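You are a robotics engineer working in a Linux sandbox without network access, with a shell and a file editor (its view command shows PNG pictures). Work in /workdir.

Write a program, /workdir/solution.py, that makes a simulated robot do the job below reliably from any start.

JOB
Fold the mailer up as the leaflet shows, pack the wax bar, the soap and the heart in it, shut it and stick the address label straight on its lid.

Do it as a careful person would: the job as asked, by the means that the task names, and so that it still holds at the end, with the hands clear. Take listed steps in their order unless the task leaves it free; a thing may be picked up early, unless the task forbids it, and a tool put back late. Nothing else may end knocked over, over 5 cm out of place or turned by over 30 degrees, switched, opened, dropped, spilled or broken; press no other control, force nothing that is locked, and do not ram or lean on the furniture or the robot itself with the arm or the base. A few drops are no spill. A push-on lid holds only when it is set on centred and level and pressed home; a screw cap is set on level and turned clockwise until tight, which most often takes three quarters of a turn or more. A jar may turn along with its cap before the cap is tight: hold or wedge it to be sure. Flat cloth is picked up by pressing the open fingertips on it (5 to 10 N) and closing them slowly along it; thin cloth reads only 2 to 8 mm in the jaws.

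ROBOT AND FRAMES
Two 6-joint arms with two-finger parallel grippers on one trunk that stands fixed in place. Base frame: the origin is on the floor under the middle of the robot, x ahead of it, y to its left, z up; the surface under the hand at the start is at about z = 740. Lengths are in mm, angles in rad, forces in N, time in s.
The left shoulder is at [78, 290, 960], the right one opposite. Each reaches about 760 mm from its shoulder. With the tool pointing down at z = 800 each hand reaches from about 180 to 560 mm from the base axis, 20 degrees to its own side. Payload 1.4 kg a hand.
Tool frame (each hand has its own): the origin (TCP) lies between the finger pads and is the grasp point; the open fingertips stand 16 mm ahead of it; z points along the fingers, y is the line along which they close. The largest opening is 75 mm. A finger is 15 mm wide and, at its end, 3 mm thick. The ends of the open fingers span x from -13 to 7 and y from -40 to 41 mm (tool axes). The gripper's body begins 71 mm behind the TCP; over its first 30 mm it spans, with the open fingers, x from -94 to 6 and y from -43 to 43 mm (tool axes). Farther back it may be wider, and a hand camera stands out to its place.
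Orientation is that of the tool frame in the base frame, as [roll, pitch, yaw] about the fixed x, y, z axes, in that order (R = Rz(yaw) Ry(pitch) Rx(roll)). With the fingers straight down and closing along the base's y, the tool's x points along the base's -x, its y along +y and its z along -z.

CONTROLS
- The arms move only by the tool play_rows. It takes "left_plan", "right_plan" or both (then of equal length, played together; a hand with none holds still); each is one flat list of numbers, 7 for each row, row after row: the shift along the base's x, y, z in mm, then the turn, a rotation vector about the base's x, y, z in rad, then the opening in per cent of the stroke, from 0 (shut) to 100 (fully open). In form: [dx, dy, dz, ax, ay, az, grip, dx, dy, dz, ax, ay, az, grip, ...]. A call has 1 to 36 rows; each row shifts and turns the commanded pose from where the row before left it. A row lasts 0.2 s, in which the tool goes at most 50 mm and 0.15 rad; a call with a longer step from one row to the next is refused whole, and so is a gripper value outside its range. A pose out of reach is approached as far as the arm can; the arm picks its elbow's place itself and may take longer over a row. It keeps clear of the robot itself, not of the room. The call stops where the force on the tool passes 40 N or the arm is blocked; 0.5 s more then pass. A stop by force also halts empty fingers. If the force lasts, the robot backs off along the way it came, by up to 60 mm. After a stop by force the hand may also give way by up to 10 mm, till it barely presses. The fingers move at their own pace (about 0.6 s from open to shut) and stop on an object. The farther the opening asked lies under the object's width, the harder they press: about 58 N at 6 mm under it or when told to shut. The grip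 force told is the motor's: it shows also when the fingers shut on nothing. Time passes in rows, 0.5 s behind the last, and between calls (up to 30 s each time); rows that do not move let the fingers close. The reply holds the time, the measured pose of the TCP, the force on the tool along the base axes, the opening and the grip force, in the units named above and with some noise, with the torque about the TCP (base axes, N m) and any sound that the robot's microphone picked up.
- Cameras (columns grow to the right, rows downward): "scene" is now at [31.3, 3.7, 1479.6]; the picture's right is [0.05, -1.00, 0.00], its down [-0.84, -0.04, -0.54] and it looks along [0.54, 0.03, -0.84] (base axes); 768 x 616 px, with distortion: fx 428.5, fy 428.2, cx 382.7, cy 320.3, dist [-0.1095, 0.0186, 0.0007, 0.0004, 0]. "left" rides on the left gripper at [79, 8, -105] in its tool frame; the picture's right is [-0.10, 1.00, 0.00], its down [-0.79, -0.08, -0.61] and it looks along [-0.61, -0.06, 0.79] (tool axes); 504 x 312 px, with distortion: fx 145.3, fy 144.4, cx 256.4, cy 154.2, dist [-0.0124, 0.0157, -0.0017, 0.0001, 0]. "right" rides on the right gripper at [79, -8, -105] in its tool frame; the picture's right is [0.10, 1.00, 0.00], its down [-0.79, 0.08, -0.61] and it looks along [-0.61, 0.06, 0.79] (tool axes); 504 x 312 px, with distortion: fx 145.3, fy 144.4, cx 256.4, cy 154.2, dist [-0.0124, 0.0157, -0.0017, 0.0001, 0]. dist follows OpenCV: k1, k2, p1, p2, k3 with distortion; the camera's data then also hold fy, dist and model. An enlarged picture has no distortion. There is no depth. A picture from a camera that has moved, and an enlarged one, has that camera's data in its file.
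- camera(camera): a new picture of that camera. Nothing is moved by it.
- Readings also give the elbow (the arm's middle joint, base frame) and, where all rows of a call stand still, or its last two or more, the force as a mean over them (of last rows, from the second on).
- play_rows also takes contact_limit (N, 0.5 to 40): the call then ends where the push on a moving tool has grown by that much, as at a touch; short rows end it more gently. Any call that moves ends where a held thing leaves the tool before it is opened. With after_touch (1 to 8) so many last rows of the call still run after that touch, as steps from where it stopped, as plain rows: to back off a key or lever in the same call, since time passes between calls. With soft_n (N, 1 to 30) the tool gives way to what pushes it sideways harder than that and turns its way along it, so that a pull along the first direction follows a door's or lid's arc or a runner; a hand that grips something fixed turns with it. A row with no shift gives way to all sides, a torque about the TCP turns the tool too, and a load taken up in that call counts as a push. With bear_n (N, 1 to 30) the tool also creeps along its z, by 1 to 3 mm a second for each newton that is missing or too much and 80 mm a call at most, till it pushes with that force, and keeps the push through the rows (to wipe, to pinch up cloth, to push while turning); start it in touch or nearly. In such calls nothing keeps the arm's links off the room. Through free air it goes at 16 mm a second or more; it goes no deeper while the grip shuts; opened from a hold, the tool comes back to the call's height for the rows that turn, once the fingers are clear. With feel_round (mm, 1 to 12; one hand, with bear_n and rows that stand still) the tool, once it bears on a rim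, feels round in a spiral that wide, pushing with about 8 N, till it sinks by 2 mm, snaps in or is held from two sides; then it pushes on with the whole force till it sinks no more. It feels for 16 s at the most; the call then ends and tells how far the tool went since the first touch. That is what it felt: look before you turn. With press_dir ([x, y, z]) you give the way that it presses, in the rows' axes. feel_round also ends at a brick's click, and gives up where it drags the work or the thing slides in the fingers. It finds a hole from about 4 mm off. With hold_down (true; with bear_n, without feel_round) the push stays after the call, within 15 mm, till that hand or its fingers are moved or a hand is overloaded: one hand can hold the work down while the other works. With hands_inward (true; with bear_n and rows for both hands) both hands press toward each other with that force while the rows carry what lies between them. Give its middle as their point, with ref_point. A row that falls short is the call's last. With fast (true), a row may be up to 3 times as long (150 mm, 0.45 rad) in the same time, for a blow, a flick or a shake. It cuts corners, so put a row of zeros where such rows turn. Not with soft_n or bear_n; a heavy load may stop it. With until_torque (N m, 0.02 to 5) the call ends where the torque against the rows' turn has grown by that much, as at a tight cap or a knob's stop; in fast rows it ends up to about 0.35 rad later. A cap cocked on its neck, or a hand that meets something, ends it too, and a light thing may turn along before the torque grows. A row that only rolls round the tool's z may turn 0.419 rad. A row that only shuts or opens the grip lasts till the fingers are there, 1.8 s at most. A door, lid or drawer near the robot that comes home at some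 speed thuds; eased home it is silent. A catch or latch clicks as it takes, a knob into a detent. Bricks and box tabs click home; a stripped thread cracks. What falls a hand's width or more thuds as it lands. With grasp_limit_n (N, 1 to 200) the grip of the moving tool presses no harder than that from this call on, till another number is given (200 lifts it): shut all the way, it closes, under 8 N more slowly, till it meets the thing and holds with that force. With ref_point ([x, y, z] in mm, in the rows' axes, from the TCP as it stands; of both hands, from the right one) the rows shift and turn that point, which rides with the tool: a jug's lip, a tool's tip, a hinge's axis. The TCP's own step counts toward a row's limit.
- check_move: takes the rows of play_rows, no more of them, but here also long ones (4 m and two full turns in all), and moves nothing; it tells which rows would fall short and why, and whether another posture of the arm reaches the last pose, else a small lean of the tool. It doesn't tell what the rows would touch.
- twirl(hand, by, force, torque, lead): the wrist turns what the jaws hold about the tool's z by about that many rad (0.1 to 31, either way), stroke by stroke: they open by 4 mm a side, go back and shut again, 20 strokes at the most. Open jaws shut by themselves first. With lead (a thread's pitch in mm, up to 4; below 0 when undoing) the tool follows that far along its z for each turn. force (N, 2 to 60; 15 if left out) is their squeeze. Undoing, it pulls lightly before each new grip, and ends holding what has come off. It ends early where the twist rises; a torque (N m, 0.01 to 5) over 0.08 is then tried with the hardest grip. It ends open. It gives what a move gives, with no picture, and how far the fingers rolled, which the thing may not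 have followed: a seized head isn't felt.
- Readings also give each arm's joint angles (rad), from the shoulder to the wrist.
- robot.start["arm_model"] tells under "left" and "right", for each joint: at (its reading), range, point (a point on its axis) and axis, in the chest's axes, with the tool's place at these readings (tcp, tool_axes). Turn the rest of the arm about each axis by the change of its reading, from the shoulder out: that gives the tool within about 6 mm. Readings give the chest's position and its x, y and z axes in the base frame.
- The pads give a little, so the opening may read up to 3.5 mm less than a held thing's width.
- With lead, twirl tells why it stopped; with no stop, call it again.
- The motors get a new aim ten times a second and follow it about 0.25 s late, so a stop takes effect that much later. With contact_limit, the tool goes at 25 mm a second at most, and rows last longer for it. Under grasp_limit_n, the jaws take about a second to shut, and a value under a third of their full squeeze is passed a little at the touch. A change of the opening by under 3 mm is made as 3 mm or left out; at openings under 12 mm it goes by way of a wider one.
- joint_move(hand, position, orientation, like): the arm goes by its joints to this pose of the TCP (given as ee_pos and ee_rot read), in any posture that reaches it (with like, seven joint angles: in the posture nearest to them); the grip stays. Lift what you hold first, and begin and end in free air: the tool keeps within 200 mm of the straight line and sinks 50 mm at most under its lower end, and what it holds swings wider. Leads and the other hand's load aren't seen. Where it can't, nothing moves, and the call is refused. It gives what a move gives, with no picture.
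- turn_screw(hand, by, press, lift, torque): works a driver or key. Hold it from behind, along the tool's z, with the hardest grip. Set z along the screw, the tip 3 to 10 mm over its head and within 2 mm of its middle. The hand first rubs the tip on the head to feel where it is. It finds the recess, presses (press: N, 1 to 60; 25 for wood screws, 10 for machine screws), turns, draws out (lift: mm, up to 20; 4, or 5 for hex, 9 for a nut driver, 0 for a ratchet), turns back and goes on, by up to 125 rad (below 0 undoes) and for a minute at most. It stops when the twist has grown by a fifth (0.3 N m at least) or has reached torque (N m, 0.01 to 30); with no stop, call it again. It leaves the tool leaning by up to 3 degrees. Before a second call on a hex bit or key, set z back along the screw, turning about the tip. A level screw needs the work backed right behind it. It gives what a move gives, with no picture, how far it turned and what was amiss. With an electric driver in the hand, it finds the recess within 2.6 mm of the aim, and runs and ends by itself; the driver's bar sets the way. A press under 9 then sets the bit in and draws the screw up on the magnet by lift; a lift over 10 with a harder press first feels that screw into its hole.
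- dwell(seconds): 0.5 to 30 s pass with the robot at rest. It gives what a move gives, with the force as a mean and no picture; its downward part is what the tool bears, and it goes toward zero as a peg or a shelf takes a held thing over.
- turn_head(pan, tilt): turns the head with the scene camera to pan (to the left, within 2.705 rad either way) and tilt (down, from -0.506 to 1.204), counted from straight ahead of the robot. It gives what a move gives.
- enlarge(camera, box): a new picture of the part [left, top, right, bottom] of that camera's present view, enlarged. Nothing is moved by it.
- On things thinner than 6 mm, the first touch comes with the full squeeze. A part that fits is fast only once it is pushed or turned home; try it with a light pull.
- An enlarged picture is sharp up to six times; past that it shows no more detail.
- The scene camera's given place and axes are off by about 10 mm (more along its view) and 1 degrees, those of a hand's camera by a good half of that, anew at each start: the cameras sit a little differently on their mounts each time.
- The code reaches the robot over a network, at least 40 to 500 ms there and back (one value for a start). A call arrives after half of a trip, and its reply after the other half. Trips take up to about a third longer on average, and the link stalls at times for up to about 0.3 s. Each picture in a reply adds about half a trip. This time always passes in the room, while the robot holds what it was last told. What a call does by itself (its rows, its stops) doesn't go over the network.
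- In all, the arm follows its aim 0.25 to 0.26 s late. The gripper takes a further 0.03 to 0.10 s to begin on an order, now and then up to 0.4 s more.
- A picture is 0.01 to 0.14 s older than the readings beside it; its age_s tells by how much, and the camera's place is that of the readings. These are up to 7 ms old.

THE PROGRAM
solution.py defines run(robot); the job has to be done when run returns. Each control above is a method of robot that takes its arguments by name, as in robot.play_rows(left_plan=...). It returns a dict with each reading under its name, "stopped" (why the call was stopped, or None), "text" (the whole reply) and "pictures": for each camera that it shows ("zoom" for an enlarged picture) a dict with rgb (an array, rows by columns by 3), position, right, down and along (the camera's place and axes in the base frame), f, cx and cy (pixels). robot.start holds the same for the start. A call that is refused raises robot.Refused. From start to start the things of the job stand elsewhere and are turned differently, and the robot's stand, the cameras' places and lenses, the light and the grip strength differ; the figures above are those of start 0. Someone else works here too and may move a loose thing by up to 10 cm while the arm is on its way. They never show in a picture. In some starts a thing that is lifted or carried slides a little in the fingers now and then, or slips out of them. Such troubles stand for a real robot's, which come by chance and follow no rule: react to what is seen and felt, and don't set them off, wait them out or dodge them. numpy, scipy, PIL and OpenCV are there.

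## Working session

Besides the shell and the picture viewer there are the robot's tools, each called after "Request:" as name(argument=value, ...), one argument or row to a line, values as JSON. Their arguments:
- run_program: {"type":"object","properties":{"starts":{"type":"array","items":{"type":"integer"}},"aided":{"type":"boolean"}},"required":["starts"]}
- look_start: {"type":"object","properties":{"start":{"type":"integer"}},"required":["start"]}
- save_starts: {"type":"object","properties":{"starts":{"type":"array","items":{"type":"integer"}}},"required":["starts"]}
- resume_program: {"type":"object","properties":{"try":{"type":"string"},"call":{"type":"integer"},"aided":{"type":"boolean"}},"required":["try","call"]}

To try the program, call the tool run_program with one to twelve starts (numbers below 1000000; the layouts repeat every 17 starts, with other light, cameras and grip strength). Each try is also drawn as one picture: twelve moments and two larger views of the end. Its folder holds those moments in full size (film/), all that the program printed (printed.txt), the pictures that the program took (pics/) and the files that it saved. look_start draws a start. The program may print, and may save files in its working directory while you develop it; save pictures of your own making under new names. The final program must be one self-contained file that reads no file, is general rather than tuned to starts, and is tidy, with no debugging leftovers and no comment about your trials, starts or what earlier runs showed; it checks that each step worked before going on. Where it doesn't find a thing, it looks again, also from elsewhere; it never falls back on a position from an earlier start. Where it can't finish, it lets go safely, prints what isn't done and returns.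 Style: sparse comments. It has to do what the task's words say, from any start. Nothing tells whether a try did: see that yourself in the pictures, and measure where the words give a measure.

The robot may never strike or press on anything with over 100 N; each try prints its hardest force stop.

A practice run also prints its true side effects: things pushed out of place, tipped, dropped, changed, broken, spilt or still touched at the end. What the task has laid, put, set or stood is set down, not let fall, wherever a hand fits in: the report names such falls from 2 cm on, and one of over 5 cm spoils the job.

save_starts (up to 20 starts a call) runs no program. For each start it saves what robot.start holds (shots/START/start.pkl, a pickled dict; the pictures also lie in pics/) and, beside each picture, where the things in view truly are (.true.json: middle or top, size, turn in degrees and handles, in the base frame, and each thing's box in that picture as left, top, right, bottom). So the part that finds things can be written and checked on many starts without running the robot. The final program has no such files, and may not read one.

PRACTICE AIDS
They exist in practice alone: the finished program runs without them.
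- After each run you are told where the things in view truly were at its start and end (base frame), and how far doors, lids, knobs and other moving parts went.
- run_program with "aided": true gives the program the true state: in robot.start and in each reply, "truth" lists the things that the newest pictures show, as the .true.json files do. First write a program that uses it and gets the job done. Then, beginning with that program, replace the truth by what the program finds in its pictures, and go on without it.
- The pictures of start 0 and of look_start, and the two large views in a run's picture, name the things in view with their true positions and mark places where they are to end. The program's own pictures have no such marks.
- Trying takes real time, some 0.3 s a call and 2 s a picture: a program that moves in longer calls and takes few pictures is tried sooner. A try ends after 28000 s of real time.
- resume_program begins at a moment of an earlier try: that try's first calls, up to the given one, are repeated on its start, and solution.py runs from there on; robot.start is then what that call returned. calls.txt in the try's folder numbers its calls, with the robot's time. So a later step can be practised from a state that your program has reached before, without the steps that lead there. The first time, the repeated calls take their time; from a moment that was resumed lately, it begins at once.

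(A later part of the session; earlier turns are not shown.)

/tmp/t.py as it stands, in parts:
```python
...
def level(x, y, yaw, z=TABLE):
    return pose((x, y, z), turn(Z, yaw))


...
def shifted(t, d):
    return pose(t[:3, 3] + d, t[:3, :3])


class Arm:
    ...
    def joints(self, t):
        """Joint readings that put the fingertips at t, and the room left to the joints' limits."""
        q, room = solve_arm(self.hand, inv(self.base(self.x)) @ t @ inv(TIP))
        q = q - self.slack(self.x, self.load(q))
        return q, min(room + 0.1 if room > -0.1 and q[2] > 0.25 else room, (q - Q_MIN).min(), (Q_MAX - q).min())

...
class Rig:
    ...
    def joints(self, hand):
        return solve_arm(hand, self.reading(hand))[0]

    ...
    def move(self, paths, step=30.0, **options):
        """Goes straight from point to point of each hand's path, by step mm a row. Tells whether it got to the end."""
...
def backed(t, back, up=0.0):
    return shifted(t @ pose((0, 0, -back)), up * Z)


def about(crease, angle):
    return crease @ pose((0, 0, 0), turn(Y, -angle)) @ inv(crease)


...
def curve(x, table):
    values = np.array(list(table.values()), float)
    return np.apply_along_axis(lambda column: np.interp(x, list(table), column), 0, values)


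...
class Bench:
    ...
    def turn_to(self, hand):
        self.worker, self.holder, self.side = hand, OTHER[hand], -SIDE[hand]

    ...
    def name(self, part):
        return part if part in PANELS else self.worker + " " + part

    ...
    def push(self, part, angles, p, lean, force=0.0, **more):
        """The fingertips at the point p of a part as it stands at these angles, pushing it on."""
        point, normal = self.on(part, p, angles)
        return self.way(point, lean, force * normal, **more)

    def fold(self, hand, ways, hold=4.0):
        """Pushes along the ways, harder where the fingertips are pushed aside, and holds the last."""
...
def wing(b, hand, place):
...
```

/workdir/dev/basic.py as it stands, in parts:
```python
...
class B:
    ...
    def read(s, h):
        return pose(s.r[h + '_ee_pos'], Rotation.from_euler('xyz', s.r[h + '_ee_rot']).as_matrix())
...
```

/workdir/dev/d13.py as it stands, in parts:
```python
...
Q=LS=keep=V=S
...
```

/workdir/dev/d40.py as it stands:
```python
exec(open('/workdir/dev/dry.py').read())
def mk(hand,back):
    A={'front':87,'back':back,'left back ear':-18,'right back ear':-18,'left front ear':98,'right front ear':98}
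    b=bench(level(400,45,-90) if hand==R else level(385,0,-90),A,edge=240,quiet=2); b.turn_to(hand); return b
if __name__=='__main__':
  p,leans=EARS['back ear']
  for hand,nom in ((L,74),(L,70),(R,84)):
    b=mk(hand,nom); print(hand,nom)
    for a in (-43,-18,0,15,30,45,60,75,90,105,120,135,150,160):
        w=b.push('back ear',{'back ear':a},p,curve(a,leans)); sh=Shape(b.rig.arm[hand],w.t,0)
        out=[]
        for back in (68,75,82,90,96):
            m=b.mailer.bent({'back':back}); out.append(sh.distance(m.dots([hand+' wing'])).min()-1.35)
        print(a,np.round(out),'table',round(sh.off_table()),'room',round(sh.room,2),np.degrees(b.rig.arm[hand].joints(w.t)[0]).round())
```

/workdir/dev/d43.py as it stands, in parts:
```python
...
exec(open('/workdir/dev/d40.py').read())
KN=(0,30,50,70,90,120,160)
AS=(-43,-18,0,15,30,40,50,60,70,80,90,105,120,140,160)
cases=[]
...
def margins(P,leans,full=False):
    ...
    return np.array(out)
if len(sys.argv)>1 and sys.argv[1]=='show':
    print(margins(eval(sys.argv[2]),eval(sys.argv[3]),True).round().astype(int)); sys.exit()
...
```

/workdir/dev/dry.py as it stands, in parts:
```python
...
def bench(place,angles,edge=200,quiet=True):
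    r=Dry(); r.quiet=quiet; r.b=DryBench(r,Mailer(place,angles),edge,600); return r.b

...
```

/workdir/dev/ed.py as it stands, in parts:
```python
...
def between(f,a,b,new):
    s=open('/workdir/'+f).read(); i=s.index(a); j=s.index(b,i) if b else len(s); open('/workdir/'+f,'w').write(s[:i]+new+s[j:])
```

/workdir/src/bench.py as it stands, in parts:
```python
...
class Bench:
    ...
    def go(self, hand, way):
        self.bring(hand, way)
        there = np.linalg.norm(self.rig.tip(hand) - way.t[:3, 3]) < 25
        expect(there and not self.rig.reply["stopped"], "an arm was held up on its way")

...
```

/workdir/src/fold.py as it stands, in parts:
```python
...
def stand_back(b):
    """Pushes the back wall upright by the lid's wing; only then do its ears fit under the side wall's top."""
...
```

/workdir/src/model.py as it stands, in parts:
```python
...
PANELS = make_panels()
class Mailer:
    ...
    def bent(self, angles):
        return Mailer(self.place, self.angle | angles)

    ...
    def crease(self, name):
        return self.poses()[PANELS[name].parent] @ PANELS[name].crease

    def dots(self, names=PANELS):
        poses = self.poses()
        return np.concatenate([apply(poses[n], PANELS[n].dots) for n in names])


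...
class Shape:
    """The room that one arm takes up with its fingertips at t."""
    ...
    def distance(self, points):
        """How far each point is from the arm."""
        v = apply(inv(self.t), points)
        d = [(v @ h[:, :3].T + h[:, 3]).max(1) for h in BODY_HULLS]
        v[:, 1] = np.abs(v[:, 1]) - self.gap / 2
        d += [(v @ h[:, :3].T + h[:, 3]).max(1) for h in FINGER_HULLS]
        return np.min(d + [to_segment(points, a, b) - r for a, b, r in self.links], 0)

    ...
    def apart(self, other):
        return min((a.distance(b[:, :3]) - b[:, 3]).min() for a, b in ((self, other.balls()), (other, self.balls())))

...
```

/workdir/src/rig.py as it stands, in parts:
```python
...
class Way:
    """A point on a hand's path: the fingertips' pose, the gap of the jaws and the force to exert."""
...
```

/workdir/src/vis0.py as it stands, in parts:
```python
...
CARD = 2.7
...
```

```bash
cd /workdir && for d in runs/088_start{66,82,84,85} runs/089_start{96,97,98,99,86}; do echo "## $d"; sed -n '/==== 5/,/==== 7/p' $d/log.txt | grep -E 'stand|^look|===' | sed -E "s/ [LR]?(frontE|backE|top|inner)=[-0-9.]+//g; s/ +/ /g" | cut -c1-150; done
```

```text
## runs/088_start66
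==== 5 rolling the left wall
look 0.98 [386.1 -4.0 -90.9] front=75.9 back=69.4 front=76 back=69
look 0.98 [399.7 0.3 -90.6] front=87.2 back=70.1 front=87 @=(399, 5, 741, -90, 0)
239 stand L[-117.1 23.9 116.1] e[ 0.1 -5.9 -4.9] f[-0.5 -0.5 0.7] g60.0
look 0.98 [400.0 -1.1 -90.3] front=87.2 back=85.7 Louter=48.4 back=84 Louter=49 @=(399, 3, 741, -90, 0)
look 0.53 [400.4 -2.3 -90.3] front=87.2 back=89.0 Louter=81.5 back=88 Louter=90 @=(399, 2, 742, -90, 0)
look 0.71 [400.3 -2.0 -90.4] front=87.3 back=89.0 Louter=81.5 @=(399, 2, 741, -90, 0)
look 0.9 [400.4 -2.0 -90.5] front=87.3 back=89.0 Louter=81.5
look 0.82 [400.2 -2.1 -90.4] front=87.4 back=89.0 Louter=89.1
==== 6 rolling the right wall
look 0.96 [400.2 -2.0 -90.4] front=87.4 back=89.0 Louter=89.1
look 0.9 [399.9 147.7 -89.8] front=87.8 back=88.9 Louter=89.1 @=(397, 152, 742, -89, 0)
look 0.95 [400.5 64.0 -89.6] front=87.8 back=89.0 Louter=89.1 Router=49.6 @=(398, 68, 742, -89, 0)
look 0.93 [401.2 63.5 -89.6] front=87.8 back=90.3 Louter=89.1 Router=89.0 front=89 @=(399, 68, 742, -89, 0)
look 0.78 [402.3 64.4 -89.7] front=88.1 back=90.3 Louter=89.1 Router=89.0 @=(399, 69, 741, -89, 0)
look 0.68 [402.2 64.4 -89.7] front=88.1 back=90.3 Louter=89.1 Router=89.0 Router=90
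look 0.78 [401.7 64.3 -89.7] front=88.8 back=90.1 Louter=89.1 Router=89.0 
==== 7 folding the tuck
## runs/088_start82
==== 5 rolling the left wall
look 0.97 [386.9 -3.2 -90.8] front=78.0 back=68.1 front=78 back=68
look 0.98 [400.1 -0.8 -90.0] front=86.7 back=68.7 front=87 @=(401, -5, 741, -91, 0)
254 stand L[-129.4 35.5 118.6] e[-12.2 5.7 -2.4] f[ 3.5 -0.7 -1.5] g59.9
look 0.91 [400.5 -2.3 -90.5] front=86.7 back=83.7 Louter=49.3 back=84 Louter=50 @=(401, -7, 741, -91, 0)
279 stand L[-116.3 27.2 119.4] e[ 0.9 -2.6 -1.7] f[-0.8 -1.1 0.2] g60.3
look 0.63 [400.8 -3.3 -90.5] front=86.7 back=88.8 Louter=81.5 back=88 Louter=90 @=(401, -7, 742, -91, 0)
look 0.76 [400.5 -2.5 -90.3] front=87.0 back=88.8 Louter=81.5 @=(401, -7, 741, -91, 0)
look 0.86 [400.5 -2.5 -90.3] front=87.0 back=88.8 Louter=81.5 
look 0.8 [400.6 -2.7 -90.3] front=87.5 back=88.9 Louter=88.8
==== 6 rolling the right wall
look 0.92 [400.6 -2.7 -90.3] front=87.5 back=88.9 Louter=88.8 
look 0.87 [395.3 151.2 -90.1] front=88.3 back=88.6 Louter=88.8 @=(398, 147, 742, -91, 0)
look 0.92 [401.0 61.0 -89.5] front=88.3 back=88.7 Louter=88.8 Router=50.0 front=89 @=(403, 57, 742, -90, 0)
look 0.67 [401.3 61.3 -89.3] front=88.3 back=89.8 Louter=88.8 Router=81.8
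look 0.66 [400.9 60.3 -89.7] front=88.6 back=89.8 Louter=88.8 Router=81.8 @=(402, 56, 741, -91, 0)
look 0.69 [401.0 60.3 -89.6] front=88.6 back=89.8 Louter=88.8 Router=81.8 Router=90
look 0.8 [400.9 60.3 -89.7] front=88.9 back=89.9 Louter=88.8 Router=89.0 
==== 7 folding the tuck
## runs/088_start84
==== 5 rolling the left wall
look 0.96 [389.9 0.9 -90.6] front=77.4 back=69.8 front=78
look 0.97 [399.8 -0.1 -90.1] front=86.8 back=70.3 front=87 @=(411, 4, 741, -88, 0)
260 stand L[-128.1 37. 122.2] e[-10.9 7.2 1.1] f[ 4.5 -0.7 -1.9] g60.3
look 0.98 [400.3 -1.1 -90.2] front=86.8 back=84.3 Louter=48.2 back=84 Louter=49 @=(412, 3, 742, -88, 0)
look 0.54 [400.5 -2.0 -90.3] front=86.8 back=88.0 Louter=81.3 back=88 Louter=90 @=(412, 2, 742, -89, 0)
look 0.71 [398.7 -0.2 -90.0] front=87.2 back=88.0 Louter=81.3 @=(410, 4, 741, -88, 0)
look 0.89 [398.8 -0.1 -90.0] front=87.2 back=88.0 Louter=81.3
look 0.82 [398.7 -0.3 -90.0] front=87.6 back=88.0 Louter=88.8
==== 6 rolling the right wall
look 0.95 [398.7 -0.2 -90.0] front=87.6 back=88.0 Louter=88.8
look 0.93 [396.9 154.7 -89.9] front=88.1 back=88.0 Louter=88.8 @=(404, 159, 742, -88, 0)
look 0.91 [401.9 59.9 -90.2] front=88.1 back=88.3 Louter=88.8 Router=49.6 @=(411, 64, 742, -88, 1)
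look 0.78 [401.9 59.4 -89.9] front=88.1 back=89.7 Louter=88.8 Router=89.1 front=89
look 0.77 [400.9 59.6 -89.7] front=88.2 back=89.7 Louter=88.8 Router=89.1 @=(410, 64, 741, -88, 0)
look 0.73 [400.8 59.9 -89.8] front=88.2 back=89.7 Louter=88.8 Router=89.1 Router=90
look 0.77 [400.2 59.7 -89.7] front=89.1 back=89.4 Louter=88.8 Router=89.1 
==== 7 folding the tuck
## runs/088_start85
==== 5 rolling the left wall
look 0.98 [387.3 -2.9 -91.0] front=77.9 back=68.9 front=78 back=69
look 0.98 [399.4 -0.1 -90.5] front=87.0 back=69.4 front=87 @=(401, -7, 741, -92, 0)
228 stand L[-128.8 37.1 122.7] e[-11.6 7.3 1.6] f[ 4.6 -0.1 -2.7] g60.1
look 0.98 [401.7 -2.0 -90.4] front=87.0 back=83.6 Louter=47.5 back=84 Louter=50 @=(403, -8, 741, -91, 0)
253 stand L[-116.8 26.8 122.7] e[ 0.4 -3. 1.7] f[ 1.2 0.1 -1.3] g60.1
look 0.69 [402.0 -3.4 -90.2] front=87.0 back=87.9 Louter=89.0 back=88 Louter=90 @=(403, -9, 742, -92, 0)
look 0.79 [401.4 -3.0 -90.4] front=87.2 back=87.9 Louter=89.0 @=(403, -10, 741, -92, 0)
look 0.92 [401.5 -2.7 -90.4] front=87.2 back=87.9 Louter=89.0
look 0.78 [401.5 -2.9 -90.4] front=87.6 back=88.2 Louter=89.2 @=(403, -9, 741, -92, 0)
==== 6 rolling the right wall
look 0.95 [401.5 -2.6 -90.4] front=87.6 back=88.2 Louter=89.2
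look 0.84 [395.5 151.7 -89.4] front=88.7 back=88.1 Louter=89.2 front=89 @=(400, 146, 742, -91, 0)
look 0.85 [403.8 63.5 -89.4] front=88.7 back=88.4 Louter=89.2 Router=49.7 @=(407, 57, 742, -90, 0)
look 0.94 [404.2 63.5 -89.9] front=88.7 back=89.4 Louter=89.2 Router=88.4 @=(407, 57, 742, -91, 0)
look 0.78 [403.3 62.7 -89.6] front=88.8 back=89.4 Louter=89.2 Router=88.4 @=(406, 56, 741, -91, 0)
look 0.71 [403.3 62.7 -89.6] front=88.8 back=89.4 Louter=89.2 Router=88.4 Router=90
look 0.81 [403.3 62.4 -89.5] front=89.3 back=89.4 Louter=89.2 Router=88.9 
==== 7 folding the tuck
## runs/089_start96
==== 5 rolling the left wall
look 0.98 [386.9 -1.6 -91.2] front=77.8 back=70.1 front=78
look 0.99 [398.7 -0.1 -90.4] front=87.1 back=70.5 front=87 @=(401, -1, 741, -92, 0)
246 stand L[-127.4 37.2 119.3] e[-10.2 7.4 -1.8] f[ 2.3 -2.5 -0.5] g60.2
look 0.98 [400.5 -1.0 -90.0] front=87.1 back=83.6 Louter=49.4 back=83 Louter=50 @=(403, -2, 741, -91, 0)
271 stand L[-113.5 27.1 120.9] e[ 3.8 -2.6 -0.2] f[-1.4 -1.7 0.8] g59.8
look 0.86 [401.0 -1.9 -90.0] front=87.1 back=88.5 Louter=89.1 back=88 Louter=90 @=(403, -3, 742, -91, 0)
look 0.93 [401.1 -1.5 -89.8] front=87.1 back=88.5 Louter=89.1 @=(404, -3, 741, -91, 0)
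look 0.94 [401.1 -1.4 -89.8] front=87.1 back=88.5 Louter=89.1
look 0.81 [400.9 -1.9 -89.7] front=87.5 back=88.7 Louter=89.0 @=(403, -3, 741, -91, 0)
==== 6 rolling the right wall
look 0.95 [400.8 -1.8 -89.7] front=87.5 back=88.7 Louter=89.0 
look 0.94 [393.0 151.4 -89.5] front=88.9 back=88.7 Louter=89.0 front=89 @=(399, 151, 741, -91, 0)
look 0.96 [403.4 61.1 -89.8] front=88.9 back=89.0 Louter=89.0 Router=49.4 Router=49 @=(407, 59, 742, -91, 1)
look 0.87 [403.1 61.7 -89.9] front=88.9 back=89.8 Louter=89.0 Router=88.6 Router=90 @=(407, 60, 742, -91, 0)
look 0.78 [402.0 59.4 -90.0] front=88.8 back=89.8 Louter=89.0 Router=88.6 @=(406, 58, 741, -91, 0)
look 0.7 [402.1 59.2 -89.9] front=88.8 back=89.8 Louter=89.0 Router=88.6
look 0.79 [402.2 59.2 -89.9] front=89.0 back=89.9 Louter=89.0 Router=89.0 
==== 7 folding the tuck
## runs/089_start97
==== 5 rolling the left wall
look 0.97 [385.5 -0.9 -89.8] front=78.4 back=70.2 front=78 back=70
look 0.98 [399.3 1.1 -89.5] front=86.9 back=70.9 front=87 @=(401, 12, 741, -88, 0)
233 stand L[-128.5 39.4 122.7] e[-11.3 9.6 1.7] f[ 3.5 -1.1 -2.2] g60.3
look 0.78 [399.5 -1.7 -90.0] front=86.9 back=84.9 Louter=51.6 back=85 Louter=50 @=(402, 9, 741, -89, 0)
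look 0.64 [400.4 -2.2 -90.0] front=86.9 back=88.0 Louter=81.5 back=88 Louter=90 @=(402, 9, 742, -89, 0)
look 0.79 [400.0 -2.1 -90.1] front=87.1 back=88.0 Louter=81.5 @=(402, 9, 741, -89, 0)
look 0.89 [400.1 -2.0 -90.1] front=87.1 back=88.0 Louter=81.5
look 0.78 [400.0 -2.4 -90.0] front=87.5 back=88.3 Louter=89.1 @=(402, 8, 741, -89, 0)
==== 6 rolling the right wall
look 0.95 [400.1 -2.4 -90.1] front=87.5 back=88.3 Louter=89.1
look 0.9 [394.6 150.6 -90.1] front=88.6 back=88.4 Louter=89.1 front=89 @=(393, 162, 742, -89, 0)
look 0.96 [402.0 61.9 -89.4] front=88.6 back=88.5 Louter=89.1 Router=49.6 @=(402, 73, 742, -88, 0)
look 0.67 [402.0 61.8 -89.5] front=88.6 back=89.6 Louter=89.1 Router=81.5
look 0.65 [401.0 59.4 -89.5] front=89.0 back=89.6 Louter=89.1 Router=81.5 @=(402, 71, 741, -88, 0)
look 0.68 [401.1 59.2 -89.4] front=89.0 back=89.6 Louter=89.1 Router=81.5 Router=90
look 0.78 [401.1 59.1 -89.5] front=89.1 back=89.7 Louter=89.1 Router=89.0 @=(402, 70, 741, -88, 0)
==== 7 folding the tuck
## runs/089_start98
==== 5 rolling the left wall
look 0.97 [389.0 -2.8 -90.3] front=78.6 back=68.2 front=79 back=68
look 0.98 [402.4 -1.3 -90.0] front=86.5 back=69.1 front=86 @=(399, 1, 741, -89, 0)
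245 stand L[-127.6 37.1 121.7] e[-10.3 7.3 0.6] f[ 3.6 -1. -1.8] g60.1
look 0.96 [401.4 -1.5 -90.1] front=86.5 back=83.6 Louter=47.1 back=83 Louter=50 @=(398, 1, 742, -89, 0)
270 stand L[-115.2 26.4 123.1] e[ 2. -3.3 2.1] f[ 0.5 -0.4 -0.9] g60.5
look 0.55 [401.4 -1.5 -90.4] front=86.5 back=88.8 Louter=81.8 back=88 Louter=90 @=(398, 0, 742, -89, 0)
look 0.75 [401.9 -1.5 -90.2] front=87.0 back=88.8 Louter=81.8 @=(399, 1, 741, -89, 0)
look 0.91 [401.9 -1.5 -90.2] front=87.0 back=88.8 Louter=81.8 
look 0.81 [401.8 -1.5 -90.1] front=87.5 back=88.9 Louter=88.9
==== 6 rolling the right wall
look 0.96 [401.7 -1.5 -90.1] front=87.5 back=88.9 Louter=88.9 front=88
look 0.94 [397.7 153.6 -90.0] front=88.4 back=88.8 Louter=88.9 @=(392, 156, 741, -89, 0)
look 0.96 [401.0 60.0 -89.5] front=88.4 back=89.0 Louter=88.9 Router=50.6 @=(397, 62, 742, -89, 0)
look 0.67 [401.3 60.4 -89.3] front=88.4 back=89.8 Louter=88.9 Router=81.6 @=(397, 63, 742, -89, 0)
look 0.65 [400.6 59.5 -89.3] front=88.6 back=89.8 Louter=88.9 Router=81.6 @=(396, 62, 741, -89, 0)
look 0.69 [400.7 59.2 -89.2] front=88.6 back=89.8 Louter=88.9 Router=81.6 Router=90
look 0.71 [400.7 59.6 -89.3] front=88.8 back=89.9 Louter=88.9 Router=89.1 
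==== 7 folding the tuck
## runs/089_start99
==== 5 rolling the left wall
look 0.97 [383.7 -1.9 -90.2] front=79.4 back=68.0 front=79 back=68
look 0.98 [399.8 1.0 -90.2] front=87.0 back=68.7 front=87 @=(400, 15, 741, -88, 0)
240 stand L[-128.9 35.1 118.6] e[-11.7 5.4 -2.4] f[ 3.4 -0.6 -1.6] g60.4
look 0.98 [399.5 -0.9 -89.8] front=87.0 back=83.6 Louter=47.6 back=84 Louter=50 @=(400, 13, 741, -88, 0)
265 stand L[-116.8 26.9 120.4] e[ 0.4 -2.9 -0.7] f[-0.5 -1.2 -0.2] g60.0
look 0.66 [399.6 -1.3 -90.0] front=87.0 back=88.8 Louter=81.7 back=88 Louter=90 @=(400, 12, 742, -88, 0)
look 0.74 [399.7 -1.4 -89.7] front=87.2 back=88.8 Louter=81.7 @=(400, 13, 741, -88, 0)
look 0.86 [399.7 -1.6 -89.7] front=87.2 back=88.8 Louter=81.7
look 0.78 [399.6 -1.5 -89.7] front=87.7 back=88.9 Louter=88.7
==== 6 rolling the right wall
look 0.89 [399.6 -1.5 -89.7] front=87.7 back=88.9 Louter=88.7
look 0.91 [396.3 152.0 -89.3] front=88.7 back=88.6 Louter=88.7 front=89 @=(391, 166, 741, -87, 0)
look 0.91 [400.5 61.8 -89.7] front=88.7 back=88.8 Louter=88.7 Router=51.1 @=(399, 76, 742, -88, 0)
look 0.67 [401.0 61.8 -89.6] front=88.7 back=89.9 Louter=88.7 Router=81.9 @=(399, 76, 742, -87, 0)
look 0.67 [401.0 62.0 -89.9] front=88.7 back=89.9 Louter=88.7 Router=81.9 @=(399, 76, 741, -88, 0)
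look 0.7 [401.0 62.0 -89.8] front=88.7 back=89.9 Louter=88.7 Router=81.9 Router=90
look 0.7 [400.9 62.0 -89.9] front=89.0 back=89.9 Louter=88.7 Router=89.0 
==== 7 folding the tuck
## runs/089_start86
==== 5 rolling the left wall
look 0.98 [386.7 -2.3 -90.3] front=77.4 back=68.1 front=77 back=68
look 0.99 [399.8 -0.1 -89.9] front=87.0 back=68.8 front=87 @=(404, -2, 741, -90, 0)
250 stand L[-128. 32. 119.5] e[-10.8 2.2 -1.6] f[ 4. -0.6 -2. ] g59.6
look 0.97 [400.0 -0.8 -90.1] front=87.0 back=83.6 Louter=47.5 back=83 Louter=50 @=(404, -3, 741, -90, 0)
275 stand L[-115.5 26.9 121.8] e[ 1.7 -2.9 0.8] f[ 0.2 -0.6 -0.4] g60.0
look 0.52 [400.7 -1.2 -90.1] front=87.0 back=88.8 Louter=81.6 back=88 Louter=90 @=(405, -3, 742, -90, 0)
look 0.72 [400.8 -1.3 -90.1] front=87.1 back=88.8 Louter=81.6 @=(405, -3, 741, -90, 0)
look 0.87 [400.8 -1.3 -90.1] front=87.1 back=88.8 Louter=81.6 
look 0.81 [400.6 -1.5 -90.0] front=87.7 back=88.8 Louter=88.9 @=(405, -4, 741, -90, 0)
==== 6 rolling the right wall
look 0.94 [400.5 -1.4 -90.0] front=87.7 back=88.8 Louter=88.9
look 0.93 [395.2 149.6 -89.7] front=88.7 back=88.6 Louter=88.9 front=89 @=(401, 148, 742, -90, 0)
look 0.93 [401.6 60.8 -89.6] front=88.7 back=88.9 Louter=88.9 Router=50.0 @=(406, 58, 742, -90, 1)
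look 0.86 [401.6 61.2 -89.5] front=88.7 back=89.6 Louter=88.9 Router=88.7 @=(406, 59, 742, -90, 0)
look 0.8 [401.5 60.9 -89.4] front=88.8 back=89.6 Louter=88.9 Router=88.7 @=(406, 59, 741, -90, 0)
look 0.73 [401.5 60.6 -89.3] front=88.8 back=89.6 Louter=88.9 Router=88.7 Router=90
look 0.8 [401.6 60.8 -89.3] front=89.1 back=89.8 Louter=88.9 Router=88.9 
==== 7 folding the tuck
```

```bash
cd /workdir && cat > dev/d44.py <<'EOF'
__name__='x'
exec(open('/workdir/dev/d40.py').read())
b=bench(level(400,0,-90),{'front':87,'back':70,'left back ear':93,'right back ear':92,'left front ear':98,'right front ear':96},edge=240,quiet=2); b.turn_to(L)
grab=b.push("front", {}, (-20, -96, CARD / 2), (-40, 0, 180)); osh=Shape(b.rig.arm[R],grab.t,3)
for a in (64,70,80,85,91):
    w=b.push("wing", {"back": a}, (120, 184, -1), (55, -12, 0), 1.2, gap=60, off=(0, -30, 0)); sh=Shape(b.rig.arm[L],w.t,60)
    m=b.mailer.bent({'back':max(a,70)})
    print(a,{n:round(sh.distance(m.dots([n])).min()-1.35) for n in PANELS if sh.distance(m.dots([n])).min()<40},round(sh.apart(osh)),{n:round(osh.distance(m.dots([n])).min()-1.35) for n in PANELS if osh.distance(m.dots([n])).min()<40},np.degrees(b.rig.arm[L].joints(w.t)[0]).round())
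EOF
python3 dev/d44.py
```

```text
64 {'lid': 30, 'left back ear': 35, 'left wing': -5} 109 {'floor': 31, 'front': -1, 'right front ear': 33} [  9.  29. 108.  14.  39. -68.]
70 {'lid': 27, 'left wing': -3} 108 {'floor': 31, 'front': -1, 'right front ear': 33} [  9.  26. 111.  13.  39. -67.]
80 {'lid': 27, 'left wing': -3} 102 {'floor': 31, 'front': -1, 'right front ear': 33} [ 10.  22. 117.  12.  39. -66.]
85 {'lid': 27, 'tuck': 38, 'left wing': -3} 99 {'floor': 31, 'front': -1, 'right front ear': 33} [ 10.  20. 120.  11.  39. -66.]
91 {'lid': 27, 'tuck': 36, 'left wing': -5} 100 {'floor': 31, 'front': -1, 'tuck': 29, 'right front ear': 33} [ 10.  17. 123.  10.  39. -66.]
```

```bash
cd /workdir && cat > dev/d45.py <<'EOF'
import sys
stage=sys.argv[1]; py=float(sys.argv[2])
s=open('/workdir/dev/d43.py').read().split("if len(sys.argv)>1")[0]
if stage=='1':
    s=s.replace("KN=(0,30,50,70,90,120,160)","KN=(0,35,75)").replace("AS=(-43,-18,0,15,30,40,50,60,70,80,90,105,120,140,160)","AS=(-43,-18,0,15,30,45,60,75)")
    x0=[(57,10,-80),(60,-5,-85),(51,-35,-100)]
else:
    s=s.replace("KN=(0,30,50,70,90,120,160)","KN=(45,90,120,160)").replace("AS=(-43,-18,0,15,30,40,50,60,70,80,90,105,120,140,160)","AS=(20,45,60,75,90,105,120,140,160)")
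    x0=[(48,-25,10),(48,-22,0),(43,-20,-10),(39,-25,-18)]
exec(s)
x0=np.array(x0,float)
def res(x):
    x=x.reshape(-1,3); M=margins((140,py,-2),dict(zip(KN,x))); a=M[:,0]
    want=np.column_stack([np.where(a<=90,22,14),17+0*a,12+0*a,30+0*a,20+0*a,25+0*a,np.interp(a,(-43,-18,15,30,60),(-70,-28,15,30,45)) if stage=='1' else np.interp(a,(20,45,60),(-30,25,45))])
    return np.concatenate([(np.maximum(want-M[:,1:],0)*(1,1,1,.5,1,1,.5)).ravel(),0.1*(x-x0).ravel(),(np.diff(x,axis=0)/np.diff(KN)[:,None]*(3,3,3)).ravel()])
f=optimize.least_squares(res,x0.ravel(),x_scale=10,max_nfev=25)
leans={k:tuple(int(round(v)) for v in r) for k,r in zip(KN,f.x.reshape(-1,3))}; print(py,f.cost,leans); print(margins((140,py,-2),leans,True).round().astype(int))
EOF
(timeout 550 python3 dev/d45.py 1 87 > /tmp/a.txt 2>&1 &) ; timeout 550 python3 dev/d45.py 2 87; sleep 2; cat /tmp/a.txt
```

```text
87.0 6.84961475724657 {45: (53, -18, 27), 90: (48, -23, 5), 120: (43, -13, -4), 160: (32, -26, -14)}
[[ 20  22  17  54  43 151 150 -13]
 [ 45  28  23  45  48 139 141  25]
 [ 60  26  24  35  57 134 128  43]
 [ 75  24  25  27  56 131 115  59]
 [ 90  21  26  23  56 130  98  72]
 [105  28  34  23  69 158  83  80]
 [120  16  42  25  84 185  72  79]
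 [140  15  46  17  85 176  47  78]
 [160  13  45  15  87 169  36  76]
 [ 20  27  16  53  58 151 150  -4]
 [ 45  33  18  43  62 136 141  33]
 [ 60  32  18  30  64 131 129  49]
 [ 75  30  17  21  64 128 116  62]
 [ 90  30  18  12  66 128  99  72]
 [105  33  26  13  79 156  84  77]
 [120  23  35  16  95 185  69  72]
 [140  21  41  12  97 179  44  68]
 [160  19  43  12 102 175  32  64]]
87.0 4.686215944380317 {0: (58, 10, -80), 35: (60, -1, -86), 75: (53, -33, -99)}
[[-43  24  16  96  36 236 214 -59]
 [-18  31  21  91  45 221 213 -28]
 [  0  31  26  83  50 208 205  -2]
 [ 15  30  29  74  50 189 198  14]
 [ 30  28  31  65  48 171 187  30]
 [ 45  25  35  53  53 143 180  40]
 [ 60  22  38  40  63 115 172  47]
 [ 75  22  34  30  60  94 159  57]
 [-43  21  24  93  32 247 208 -51]
 [-18  29  26  87  47 231 207 -17]
 [  0  30  28  80  50 217 201   9]
 [ 15  29  28  70  50 198 194  24]
 [ 30  28  28  60  50 179 188  39]
 [ 45  27  31  49  57 151 183  47]
 [ 60  23  31  37  71 123 174  52]
 [ 75  25  26  24  61 101 158  59]]
```

```bash
cd /workdir && cp -r src /tmp/src_089 && python3 - <<'EOF'
exec(open('dev/ed.py').read())
between('src/fold.py','# Where the finger pushes each ear','def side_way','''# Where the finger pushes each ear, and how the hand leans as the ear's angle grows.
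# A back ear takes two pushes: the hand has to turn on the way, and can't do so beside the lid's wing.
EARS = (("front ear", (137, -92, -2), {0: (35, -18, -6), 40: (41, -22, -12), 80: (52, -7, -11), 120: (46, 5, -10),
                                       160: (36, 10, -10)}),
        ("back ear", (140, 87, -2), {0: (58, 10, -80), 35: (60, -1, -86), 75: (53, -33, -99)}),
        ("back ear", (140, 87, -2), {45: (53, -18, 25), 90: (48, -22, 3), 120: (43, -18, -8), 160: (37, -26, -16)}))


def fold_ears(b):
    rig, hand = b.rig, b.worker
    for ear, p, leans in EARS:
        def at(angle, force=0.0):
            return b.push(ear, {ear: angle}, p, curve(angle, leans), force)

        now, most = b.mailer.angle[b.name(ear)], max(leans)
        rest = 0.61 * most
        if now > rest - 15:
            continue
        before = at(now - 25)
        b.go(hand, Way(backed(before.t, 45, 15), 0))
        rig.move({hand: [before, at(now, 1)]}, 12); Q(b, 'touch', (95 * b.side, 60, 60))
        b.fold(hand, [at(a, curve(a, {75: 2.0, 100: 1.2})) for a in (*range(0, most - 5, 15), most) if a > now + 5]); Q(b, ear, (95 * b.side, 60, 60))
        away = shifted(backed(at(rest - 13).t, 20), 50 * Z) if most > 90 else backed(at(rest - 20).t, 45)
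        rig.move({hand: [at(a) for a in np.linspace(most - 10, rest, 3)] + [away]}, 14); Q(b, 'rest', (95 * b.side, 60, 60))
        b.mailer.angle[b.name(ear)] = rest


''')
between('src/fold.py','def stand_back','def roll_side','''def stand_back(b):
    """Pushes the back wall upright by the lid; only then do its ears fit under the side wall's top."""
    rig, hand, back = b.rig, b.worker, b.mailer.angle["back"]
    upright = b.push("lid", {"back": 90}, (76, 200, -1), (55, -3, 0), gap=72, off=(0, -36, 0)).t

    def at(angle, force=0.0):
        return Way(about(b.mailer.crease("back"), angle - 90) @ upright, 72, -force * b.mailer.place[:3, 1])

    b.go(hand, Way(backed(at(back - 7).t, 90), 72))
    rig.move({hand: at(back - 7)}, 12); Q(b, 'astride', (60 * b.side, 60, 100))
    rig.move({hand: [at(back, 0.3), at(91, 0.8), at(91, 0.8)]}, 5); Q(b, 'stand', (60 * b.side, 60, 100))
    rig.move({hand: [at(80), backed(at(80).t, 90)]}, 12); Q(b, 'stood', (60 * b.side, 60, 100))


''')
EOF
cat dev/ed.py; sed -n '/^# Where the finger/,/^def side_way/p' src/fold.py | tail -8; python3 dev/d13.py 'ears|wallL' v
```

```text
def sub(f,a,b):
    s=open('/workdir/'+f).read(); assert s.count(a)==1,(f,a,s.count(a)); open('/workdir/'+f,'w').write(s.replace(a,b))
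def between(f,a,b,new):
    s=open('/workdir/'+f).read(); i=s.index(a); j=s.index(b,i) if b else len(s); open('/workdir/'+f,'w').write(s[:i]+new+s[j:])
        rig.move({hand: [before, at(now, 1)]}, 12); Q(b, 'touch', (95 * b.side, 60, 60))
        b.fold(hand, [at(a, curve(a, {75: 2.0, 100: 1.2})) for a in (*range(0, most - 5, 15), most) if a > now + 5]); Q(b, ear, (95 * b.side, 60, 60))
        away = shifted(backed(at(rest - 13).t, 20), 50 * Z) if most > 90 else backed(at(rest - 20).t, 45)
        rig.move({hand: [at(a) for a in np.linspace(most - 10, rest, 3)] + [away]}, 14); Q(b, 'rest', (95 * b.side, 60, 60))
        b.mailer.angle[b.name(ear)] = rest


def side_way(b, outer, over, force=0.0):
L[-58 -67  38] q[ 54  27 126  -6 118  18]  L:front -4
L[-58 -61  38] q[ 50  24 131 -11 108  18]  L:front -8
L[-58 -61  38] q[ 23  19 135   5  54 -62]  L:front -4
earsR 0 : L:front -8
R[157 -95  83] q[ 32  -4 151  -3  71 -46] J L:front -4
R[132 -82  33] q[ 35  13 150 -20  73 -43]  R:right front ear -4, L:front -4
R[137 -64  34] q[ 32  15 147 -17  71 -46]  L:front -4, R:right front ear -2
R[136 -53  35] q[ 30  16 147 -21  69 -44]  L:front -4, R:right front ear -2
R[133 -43  35] q[ 29  18 146 -25  67 -43]  L:front -4, R:right front ear -2
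R[127 -33  36] q[ 27  20 144 -25  63 -41]  L:front -4, R:right front ear -2
R[119 -26  36] q[ 24  23 138 -19  55 -43]  L:front -4, R:right front ear -3
R[109 -21  36] q[ 22  27 132 -14  48 -44]  L:front -4, R:right front ear -2
R[ 98 -19  37] q[ 23  30 126  -5  46 -45]  L:front -4, R:right front ear -1
R[ 87 -19  36] q[ 25  32 119   4  47 -45]  L:front -4, R:right front ear -2
R[ 77 -23  36] q[ 26  35 112  13  47 -46]  L:front -4, R:right front ear -1
R[ 67 -29  36] q[ 29  36 108  18  50 -45]  L:front -4, R:right front ear -1
R[ 60 -37  36] q[ 31  37 105  23  53 -44]  R:tuck -12, L:front -4, R:right front ear -1
R[ 56 -43  35] q[ 33  38 103  26  54 -43]  R:tuck -17, L:front -4
R[ 60 -37  36] q[ 31  37 105  23  53 -44]  R:tuck -15, L:front -4
R[ 74 -24  36] q[ 27  35 111  14  48 -46]  L:front -4, R:right front ear -1
R[ 93 -19  37] q[ 24  31 122   0  46 -45]  L:front -4, R:right front ear -2
R[118 -21  99] q[ 20  17 126   7  45 -47]  L:front -4
R[141  47 286] q[ 14   3 104  28  46 -50] J L:front -4
R[ 98  16 347] q[ 13   8  94  34  19 -46] J L:front -4
R[159 105  64] q[  4  78  35  76  31 -10] J L:front -4
R[121  99  26] q[ 9 77 45 59 31 -2]  L:front -4, R feeder -3
R[134  84  27] q[ 7 73 55 56 31 -5]  R feeder -9, L:front -4, R:right back ear -3
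R[140  65  29] q[ 7 67 66 52 31 -5]  R feeder -8, L:front -4, R:right back ear -4
R[139  53  30] q[ 7 60 81 36 30  1]  R feeder -7, L:front -4
R[136  42  31] q[ 7 54 94 21 30  9]  R feeder -6, L:front -4
R[129  32  32] q[  9  47 110  -4  35  22]  L:front -4, R feeder -2
R[120  24  33] q[ 11  41 126 -30  43  34]  L:front -4
R[110  19  33] q[ 15  41 137 -53  52  44]  L:front -4
R[117  22  33] q[ 12  41 130 -38  46  38]  L:front -4
R[123  26  32] q[ 10  43 122 -22  40  31]  L:front -4
R[129  32  32] q[  9  46 111  -5  35  22]  L:front -4
R[176  46  54] q[ 2 54 87 39 30 -3]  L:front -4
R[157 -82 114] q[  9  42  98  64  35 -10] J L:front -4
R[137  17  96] q[ 16  22 119  14  45 -65] J L:front -4
R[174  37  71] q[ 10  22 136 -14  43 -89] J R feeder -12, L:front -4
R[138  49  30] q[ 16  33 133 -27  47 -83]  R feeder -21, L:front -4, R:right back ear -3
R[129  32  32] q[ 18  32 137 -31  48 -80]  L:front -4, R:right back ear -4
R[120  24  33] q[ 21  30 138 -32  52 -71]  L:front -4, R:right back ear -4
R[110  19  33] q[ 24  30 138 -33  56 -62]  L:front -4, R:right back ear -3
R[98 16 33] q[ 27  30 136 -32  60 -53]  L:front -4, R:right back ear -3
R[86 17 33] q[ 29  30 131 -25  62 -48]  L:front -4, R:right back ear -2
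R[75 21 33] q[ 30  31 125 -17  64 -42]  L:front -4, R:right back ear -1
R[65 27 32] q[ 32  32 123 -18  68 -39]  L:front -4, R:right back ear -1
R[57 36 31] q[ 34  33 121 -18  73 -35]  L:front -4, R:right front ear -2
R[53 43 31] q[ 35  34 120 -18  76 -34]  L:front -4, R:lid -2, R:right front ear -2
R[57 36 31] q[ 34  33 121 -18  73 -35]  L:front -4, R:right front ear -2
R[72 22 33] q[ 31  31 125 -17  65 -41]  L:front -4, R:right back ear -1
R[92 16 33] q[ 28  29 134 -29  61 -51]  L:front -4, R:right back ear -2
R[117  10  95] q[ 24  14 137 -17  57 -58]  L:front -4
earsR 1 : R feeder -21, R:tuck -17, R:right front ear -4, L:front -4, R:right back ear -4, R:lid -2
R[143  41 151] q[ 19   7 132  -7  58 -56] J L:front -4
R[459 -56 202] q[-25   0 109  54  80 -17] J L:front -4
R[ 495 -160  220] q[-39   1 104  75  90  -4] J L:front -4
L[-58 -61  38] q[ 23  19 135   5  54 -62]  L:front -4
earsR 2 : L:front -4
R[ 58 -67  38] q[ 40  22 135 -13  67 -47]  R:front -4
R[ 58 -61  38] q[ 37  25 126  -1  60 -46]  R:front -8, R:right front ear -0
R[ 58 -61  38] q[ 32  20 135  -1  58 -52]  R:front -4
earsL 0 : R:front -8, R:right front ear -0
L[-157  -95   83] q[ 23 -13 157   3  66 -54] J R:front -4
L[-132  -82   33] q[ 28   7 158 -19  69 -50]  L:left front ear -4, R:front -4
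L[-137  -64   34] q[ 25   9 154 -17  67 -52]  R:front -4, L:left front ear -2
L[-136  -53   35] q[ 22  11 154 -20  64 -51]  R:front -4, L:left front ear -2
L[-133  -43   35] q[ 21  13 153 -24  62 -49]  R:front -4, L:left front ear -2
L[-127  -33   36] q[ 19  15 151 -24  59 -48]  R:front -4, L:left front ear -2
L[-119  -26   36] q[ 17  19 144 -16  51 -50]  R:front -4, L:left front ear -3
L[-109  -21   36] q[ 15  23 138 -10  45 -52]  R:front -4, L:left front ear -2
L[-98 -19  37] q[ 16  26 132  -1  43 -53]  R:front -4, L:left front ear -1
L[-87 -19  36] q[ 19  28 125   7  44 -53]  R:front -4, L:left front ear -2
L[-77 -23  36] q[ 21  31 119  15  45 -53]  R:front -4, L:left front ear -2
L[-67 -29  36] q[ 24  31 117  19  48 -51]  R:front -4, L:left front ear -1
L[-60 -37  36] q[ 26  32 114  23  51 -50]  R:front -4, L:left front ear -1
L[-56 -43  35] q[ 28  32 112  26  53 -49]  R:front -4
L[-60 -37  36] q[ 26  32 114  23  51 -50]  R:front -4
L[-74 -24  36] q[ 21  31 119  16  46 -53]  R:front -4, L:left front ear -1
L[-93 -19  37] q[ 17  27 128   3  44 -53]  R:front -4, L:left front ear -1
L[-118  -21   99] q[ 13  13 131  14  42 -56]  R:front -4
L[-193  137  228] q[ -2  30  76  54  36 -60] J R:front -4
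L[-226  181  228] q[ -9  60  31  79  26 -31] J R:front -4
L[-159  109   56] q[ -1  78  38  81  32 -20] J R:front -4
L[-121  103   18] q[  4  77  49  64  31 -12]  R:front -4, L:left back ear -1
L[-134   89   22] q[  2  72  57  63  31 -14]  R:front -4, L:left back ear -2
L[-140   70   27] q[  2  67  67  59  32 -16]  R:front -4, L:left back ear -3
L[-139   59   31] q[  1  60  81  46  31 -10]  R:front -4
L[-136   48   34] q[ 1 54 93 32 30 -3]  R:front -4
L[-129   38   36] q[  2  45 111   6  32  11]  R:front -4
L[-120   31   39] q[  4  38 128 -22  38  26]  R:front -4
L[-110   26   40] q[  7  37 141 -49  46  37]  R:front -4
L[-117   29   39] q[  5  37 133 -31  41  30]  R:front -4
L[-123   33   38] q[  3  40 123 -14  36  21]  R:front -4
L[-129   38   37] q[  2  44 112   5  32  12]  R:front -4
L[-176   52   56] q[ -4  54  85  50  30 -15]  R:front -4
L[-191   75  115] q[ -6  46  83  54  30 -18] J R:front -4
L[-192   75   92] q[ -2  25 120  13  36 -77] J R:front -4
L[-174   42   72] q[   2   20  137   -5   39 -100] J R:front -4
L[-138   54   32] q[  8  31 136 -21  42 -91]  R:front -4, L:left back ear -0
L[-129   38   37] q[ 11  28 140 -25  44 -88]  R:front -4, L:left back ear -2
L[-120   31   39] q[ 14  26 142 -27  47 -79]  R:front -4, L:left back ear -2
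L[-110   26   40] q[ 17  25 142 -29  51 -69]  R:front -4, L:left back ear -4
L[-98  23  41] q[ 20  24 142 -29  55 -59]  R:front -4, L:left back ear -3
L[-86  24  41] q[ 22  24 137 -22  58 -53]  R:front -4, L:left back ear -1
L[-75  27  40] q[ 24  26 132 -15  60 -48]  R:front -4
L[-65  34  38] q[ 27  27 131 -18  65 -43]  R:front -4
L[-57  42  35] q[ 29  28 129 -19  69 -40]  R:front -4
L[-53  49  33] q[ 30  29 128 -20  72 -38]  R:front -4
L[-57  42  35] q[ 29  28 129 -19  69 -40]  R:front -4
L[-72  29  39] q[ 25  26 131 -16  61 -47]  R:front -4
L[-92  23  41] q[ 21  24 140 -26  56 -56]  R:front -4, L:left back ear -1
L[-117   17  103] q[ 16   9 141 -11  52 -65]  R:front -4
earsL 1 : L:left front ear -4, R:front -4, L:left back ear -4
L[-450 -145  220] q[-39   1 104  75  90  -4] J R:front -4
R[ 58 -61  38] q[ 32  20 135  -1  58 -52]  R:front -4
earsL 2 : R:front -4
R[ 20 -67  38] q[ 41  20 139 -15  68 -46]  R:front -4
R[ 20 -61  38] q[ 38  23 131  -3  61 -46]  R:front -7
R[ 20 -61  38] q[ 36  25 127  -1  60 -47]  R:front -4
wallL 0 : R:front -7
L[-149  109  189] q[  3  71  14 112  34 -83] J L room -55, R:front -4
L[-75  90 141] q[ 12  59  47  78  32 -67]  L room -28, R:front -4
L[-75  73 144] q[ 13  45  70  61  33 -65]  L:tuck -9, L:left wing -4, R:front -4, L:lid -4
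L[-75  23 140] q[ 16  20 112  21  39 -62]  R:front -4
L[-75  23 140] q[ 16  20 112  21  39 -62]  R:front -4
L[-75  50 144] q[ 14  32  91  42  36 -64]  R:front -4
L[-149   55  196] q[  4  32  79  69  34 -81]  R:front -4
wallL 1 : L room -55, L:tuck -9, L:left wing -4, R:front -4, L:lid -4
R[ 20 -61  60] q[ 34  21 130  -3  54 -47]  R:front -3
R[ 20 -61  38] q[ 36  25 127  -1  60 -47]  R:front -4
R[ 20 -61  38] q[ 36  25 127  -1  60 -47]  R:front -4
L[-205  -35   25] q[ -7  44 111  34  40 -11]  L:left inner -4, R:front -4
L[-195  -35   54] q[ -5  37 112  36  41  -8]  L:left inner -6, R:front -4
L[-176  -35   78] q[ -1  31 113  37  45  -1]  L:left inner -6, R:front -4
L[-152  -35   97] q[  5  25 114  35  49   7]  R:front -4, L:left inner -1
L[-132  -35  102] q[ 10  21 116  31  56  14]  R:front -4, L:left inner -2
L[-113  -34  100] q[ 16  20 117  28  63  20]  R:front -4
L[-108  -34   94] q[ 18  19 119  24  66  22]  R:front -4
L[-99 -34  90] q[ 21  19 119  22  69  24]  R:front -4
L[-90 -34  83] q[ 23  21 118  22  72  26]  R:front -4
L[-84 -34  74] q[ 24  22 117  21  74  27]  R:front -4
L[-81 -34  64] q[ 26  24 117  21  76  28]  R:front -4
L[-79 -34  54] q[ 27  26 115  21  79  29]  R:front -4
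L[-82 -34  67] q[ 25  23 117  21  75  28]  R:front -4
L[-107  -34   87] q[ 20  19 119  23  69  23]  R:front -4
L[-146  -34   93] q[ 10  20 118  29  60  13]  R:front -4
L[-176  -35   76] q[  0  31 113  36  47   0]  R:front -4, L:left inner -1
L[-176  -35  136] q[  0  23 108  48  47   0]  R:front -4
L[-450 -160  220] q[-39   1 104  75  90  -4] J R:front -4
wallL 2 : L:left inner -6, R:front -4
L[-176  -35   72] q[ -3  25 127  14  40   3] J R:front -4
L[-140  -35   60] q[  3  27 130   3  42  12]  R:front -4, L:left inner -3
L[-86 -35  73] q[ 13  25 131  -5  46  25]  L:left inner -9, R:front -4, L:left top -2
L[-79 -35  69] q[ 17  23 128   1  55  26]  L:left inner -11, R:front -4
L[-77 -35  62] q[ 21  23 126   6  63  27]  L:left inner -11, R:front -4
L[-76 -35  53] q[ 24  24 123  10  71  28]  L:left inner -14, R:front -4
L[-77 -35  45] q[ 27  25 120  14  77  29]  L:left inner -20, R:front -4
L[-80 -35  37] q[ 29  27 118  17  82  30]  L:left inner -21, R:front -4
L[-76 -35  26] q[ 31  30 116  18  86  31]  L:left inner -22, R:front -4
L[-78 -35  13] q[ 36  35 108  27  97  35]  L:left inner -18, R:front -4, L:left front ear -1
L[-88 -35  13] q[ 39  40 100  37 106  38]  L:left inner -5, R:front -4, apart -2, L:left front ear -1
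L[-92 -35  13] q[ 38  40 101  36 106  38]  L:left inner -5, R:front -4, L:left front ear -2, apart -1
L[-95 -35  13] q[ 37  38 103  34 105  36]  L:left inner -11, R:front -4, L:left front ear -3
L[-97 -35  14] q[ 35  36 107  30 101  35]  L:left inner -19, R:front -4, L:left front ear -4
L[-95 -35  14] q[ 34  34 110  26  98  33]  L:left inner -22, L:left front ear -9, R:front -4
L[-94 -35  14] q[ 33  33 112  24  95  32]  L:left inner -22, L:left front ear -10, R:front -4
L[-94 -35  14] q[ 33  33 112  24  95  32]  L:left inner -22, L:left front ear -10, R:front -4
L[-94 -35  14] q[ 34  34 111  25  97  33]  L:left inner -22, L:left front ear -9, R:front -4
L[-94 -35  14] q[ 34  34 111  25  97  33]  L:left inner -22, L:left front ear -9, R:front -4
L[-94 -35  14] q[ 34  34 111  25  97  33]  L:left inner -22, L:left front ear -9, R:front -4
L[-94 -35  14] q[ 34  34 111  25  97  33]  L:left inner -22, R:front -4, L:left front ear -2
L[-94 -35  14] q[ 34  34 111  25  97  33]  L:left inner -22, R:front -4, L:left front ear -2
L[-94 -35  18] q[ 34  33 110  26  97  33]  L:left inner -22, R:front -4, L:left front ear -2
L[-94 -35  18] q[ 34  33 110  26  97  33]  L:left inner -22, L:left front ear -8, R:front -4
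L[-94 -35   5] q[ 34  35 111  24  97  33]  L:left inner -22, L:left front ear -11, R:front -4, L:left back ear -3
L[-94 -35   5] q[ 34  35 111  24  97  33]  L:left inner -22, L:left front ear -11, R:front -4, L:left back ear -3
L[-94 -35   5] q[ 34  35 111  24  97  33]  L:left inner -22, L:left front ear -11, R:front -4, L:left back ear -3
L[-92 -35  13] q[ 38  40 101  36 106  38]  L:left inner -14, R:front -4, L:left front ear -1
L[-95 -35  13] q[ 37  38 103  34 105  36]  L:left inner -11, R:front -4, L:left front ear -3
L[-97 -35  14] q[ 35  36 107  30 101  35]  L:left inner -19, R:front -4, L:left front ear -4
L[-95 -35  14] q[ 34  34 110  26  98  33]  L:left inner -22, L:left front ear -9, R:front -4
L[-94 -35  14] q[ 33  33 112  24  95  32]  L:left inner -22, L:left front ear -10, R:front -4
L[-94 -35  14] q[ 33  33 112  24  95  32]  L:left inner -22, L:left front ear -10, R:front -4
L[-94 -35  14] q[ 34  34 111  25  97  33]  L:left inner -22, L:left front ear -9, R:front -4
L[-94 -35  14] q[ 34  34 111  25  97  33]  L:left inner -22, L:left front ear -9, R:front -4
L[-94 -35  14] q[ 34  34 111  25  97  33]  L:left inner -22, L:left front ear -9, R:front -4
L[-94 -35  14] q[ 34  34 111  25  97  33]  L:left inner -22, R:front -4, L:left front ear -2
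L[-94 -35  14] q[ 34  34 111  25  97  33]  L:left inner -22, R:front -4, L:left front ear -2
L[-94 -35  18] q[ 34  33 110  26  97  33]  L:left inner -22, R:front -4, L:left front ear -2
L[-94 -35  18] q[ 34  33 110  26  97  33]  L:left inner -22, L:left front ear -8, R:front -4
L[-94 -35   5] q[ 34  35 111  24  97  33]  L:left inner -22, L:left front ear -11, R:front -4, L:left back ear -3
L[-94 -35   5] q[ 34  35 111  24  97  33]  L:left inner -22, L:left front ear -11, R:front -4, L:left back ear -3
L[-94 -35   5] q[ 34  35 111  24  97  33]  L:left inner -22, L:left front ear -11, R:front -4, L:left back ear -3
L[-92 -35  13] q[ 38  40 101  36 106  38]  L:left inner -14, R:front -4, L:left front ear -1
L[-95 -35  13] q[ 37  38 103  34 105  36]  L:left inner -11, R:front -4, L:left front ear -3
L[-97 -35  14] q[ 35  36 107  30 101  35]  L:left inner -19, R:front -4, L:left front ear -4
L[-95 -35  14] q[ 34  34 110  26  98  33]  L:left inner -22, L:left front ear -9, R:front -4
L[-94 -35  14] q[ 33  33 112  24  95  32]  L:left inner -22, L:left front ear -10, R:front -4
L[-94 -35  14] q[ 33  33 112  24  95  32]  L:left inner -22, L:left front ear -10, R:front -4
L[-94 -35  14] q[ 34  34 111  25  97  33]  L:left inner -22, L:left front ear -9, R:front -4
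L[-94 -35  14] q[ 34  34 111  25  97  33]  L:left inner -22, L:left front ear -9, R:front -4
L[-94 -35  14] q[ 34  34 111  25  97  33]  L:left inner -22, L:left front ear -9, R:front -4
L[-94 -35  14] q[ 34  34 111  25  97  33]  L:left inner -22, R:front -4, L:left front ear -2
L[-94 -35  14] q[ 34  34 111  25  97  33]  L:left inner -22, R:front -4, L:left front ear -2
L[-94 -35  18] q[ 34  33 110  26  97  33]  L:left inner -22, R:front -4, L:left front ear -2
L[-94 -35  18] q[ 34  33 110  26  97  33]  L:left inner -22, L:left front ear -8, R:front -4
L[-94 -35   5] q[ 34  35 111  24  97  33]  L:left inner -22, L:left front ear -11, R:front -4, L:left back ear -3
L[-94 -35   5] q[ 34  35 111  24  97  33]  L:left inner -22, L:left front ear -11, R:front -4, L:left back ear -3
L[-94 -35   5] q[ 34  35 111  24  97  33]  L:left inner -22, L:left front ear -11, R:front -4, L:left back ear -3
L[-94 -35   5] q[ 34  35 111  24  97  33]  L:left inner -22, R:front -4, L:left front ear -1
L[-94 -35   8] q[ 34  35 111  24  97  33]  L:left inner -21, L:left outer -4, R:front -4, L:left top -1
L[-94 -35  40] q[ 34  30 109  30  97  33]  L:left inner -22, R:front -4, L:left outer -3
L[-110  -35  125] q[ 25  15 112  36  81  26]  R:front -4
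L[-450 -160  220] q[-39   1 104  75  90  -4] J R:front -4
R[ 20 -61  38] q[ 36  25 127  -1  60 -47]  R:front -4
wallL 3 : L:left inner -22, L:left front ear -11, L:left outer -4, R:front -4, L:left back ear -3, apart -2, L:left top -2
wallL 4 : 
```

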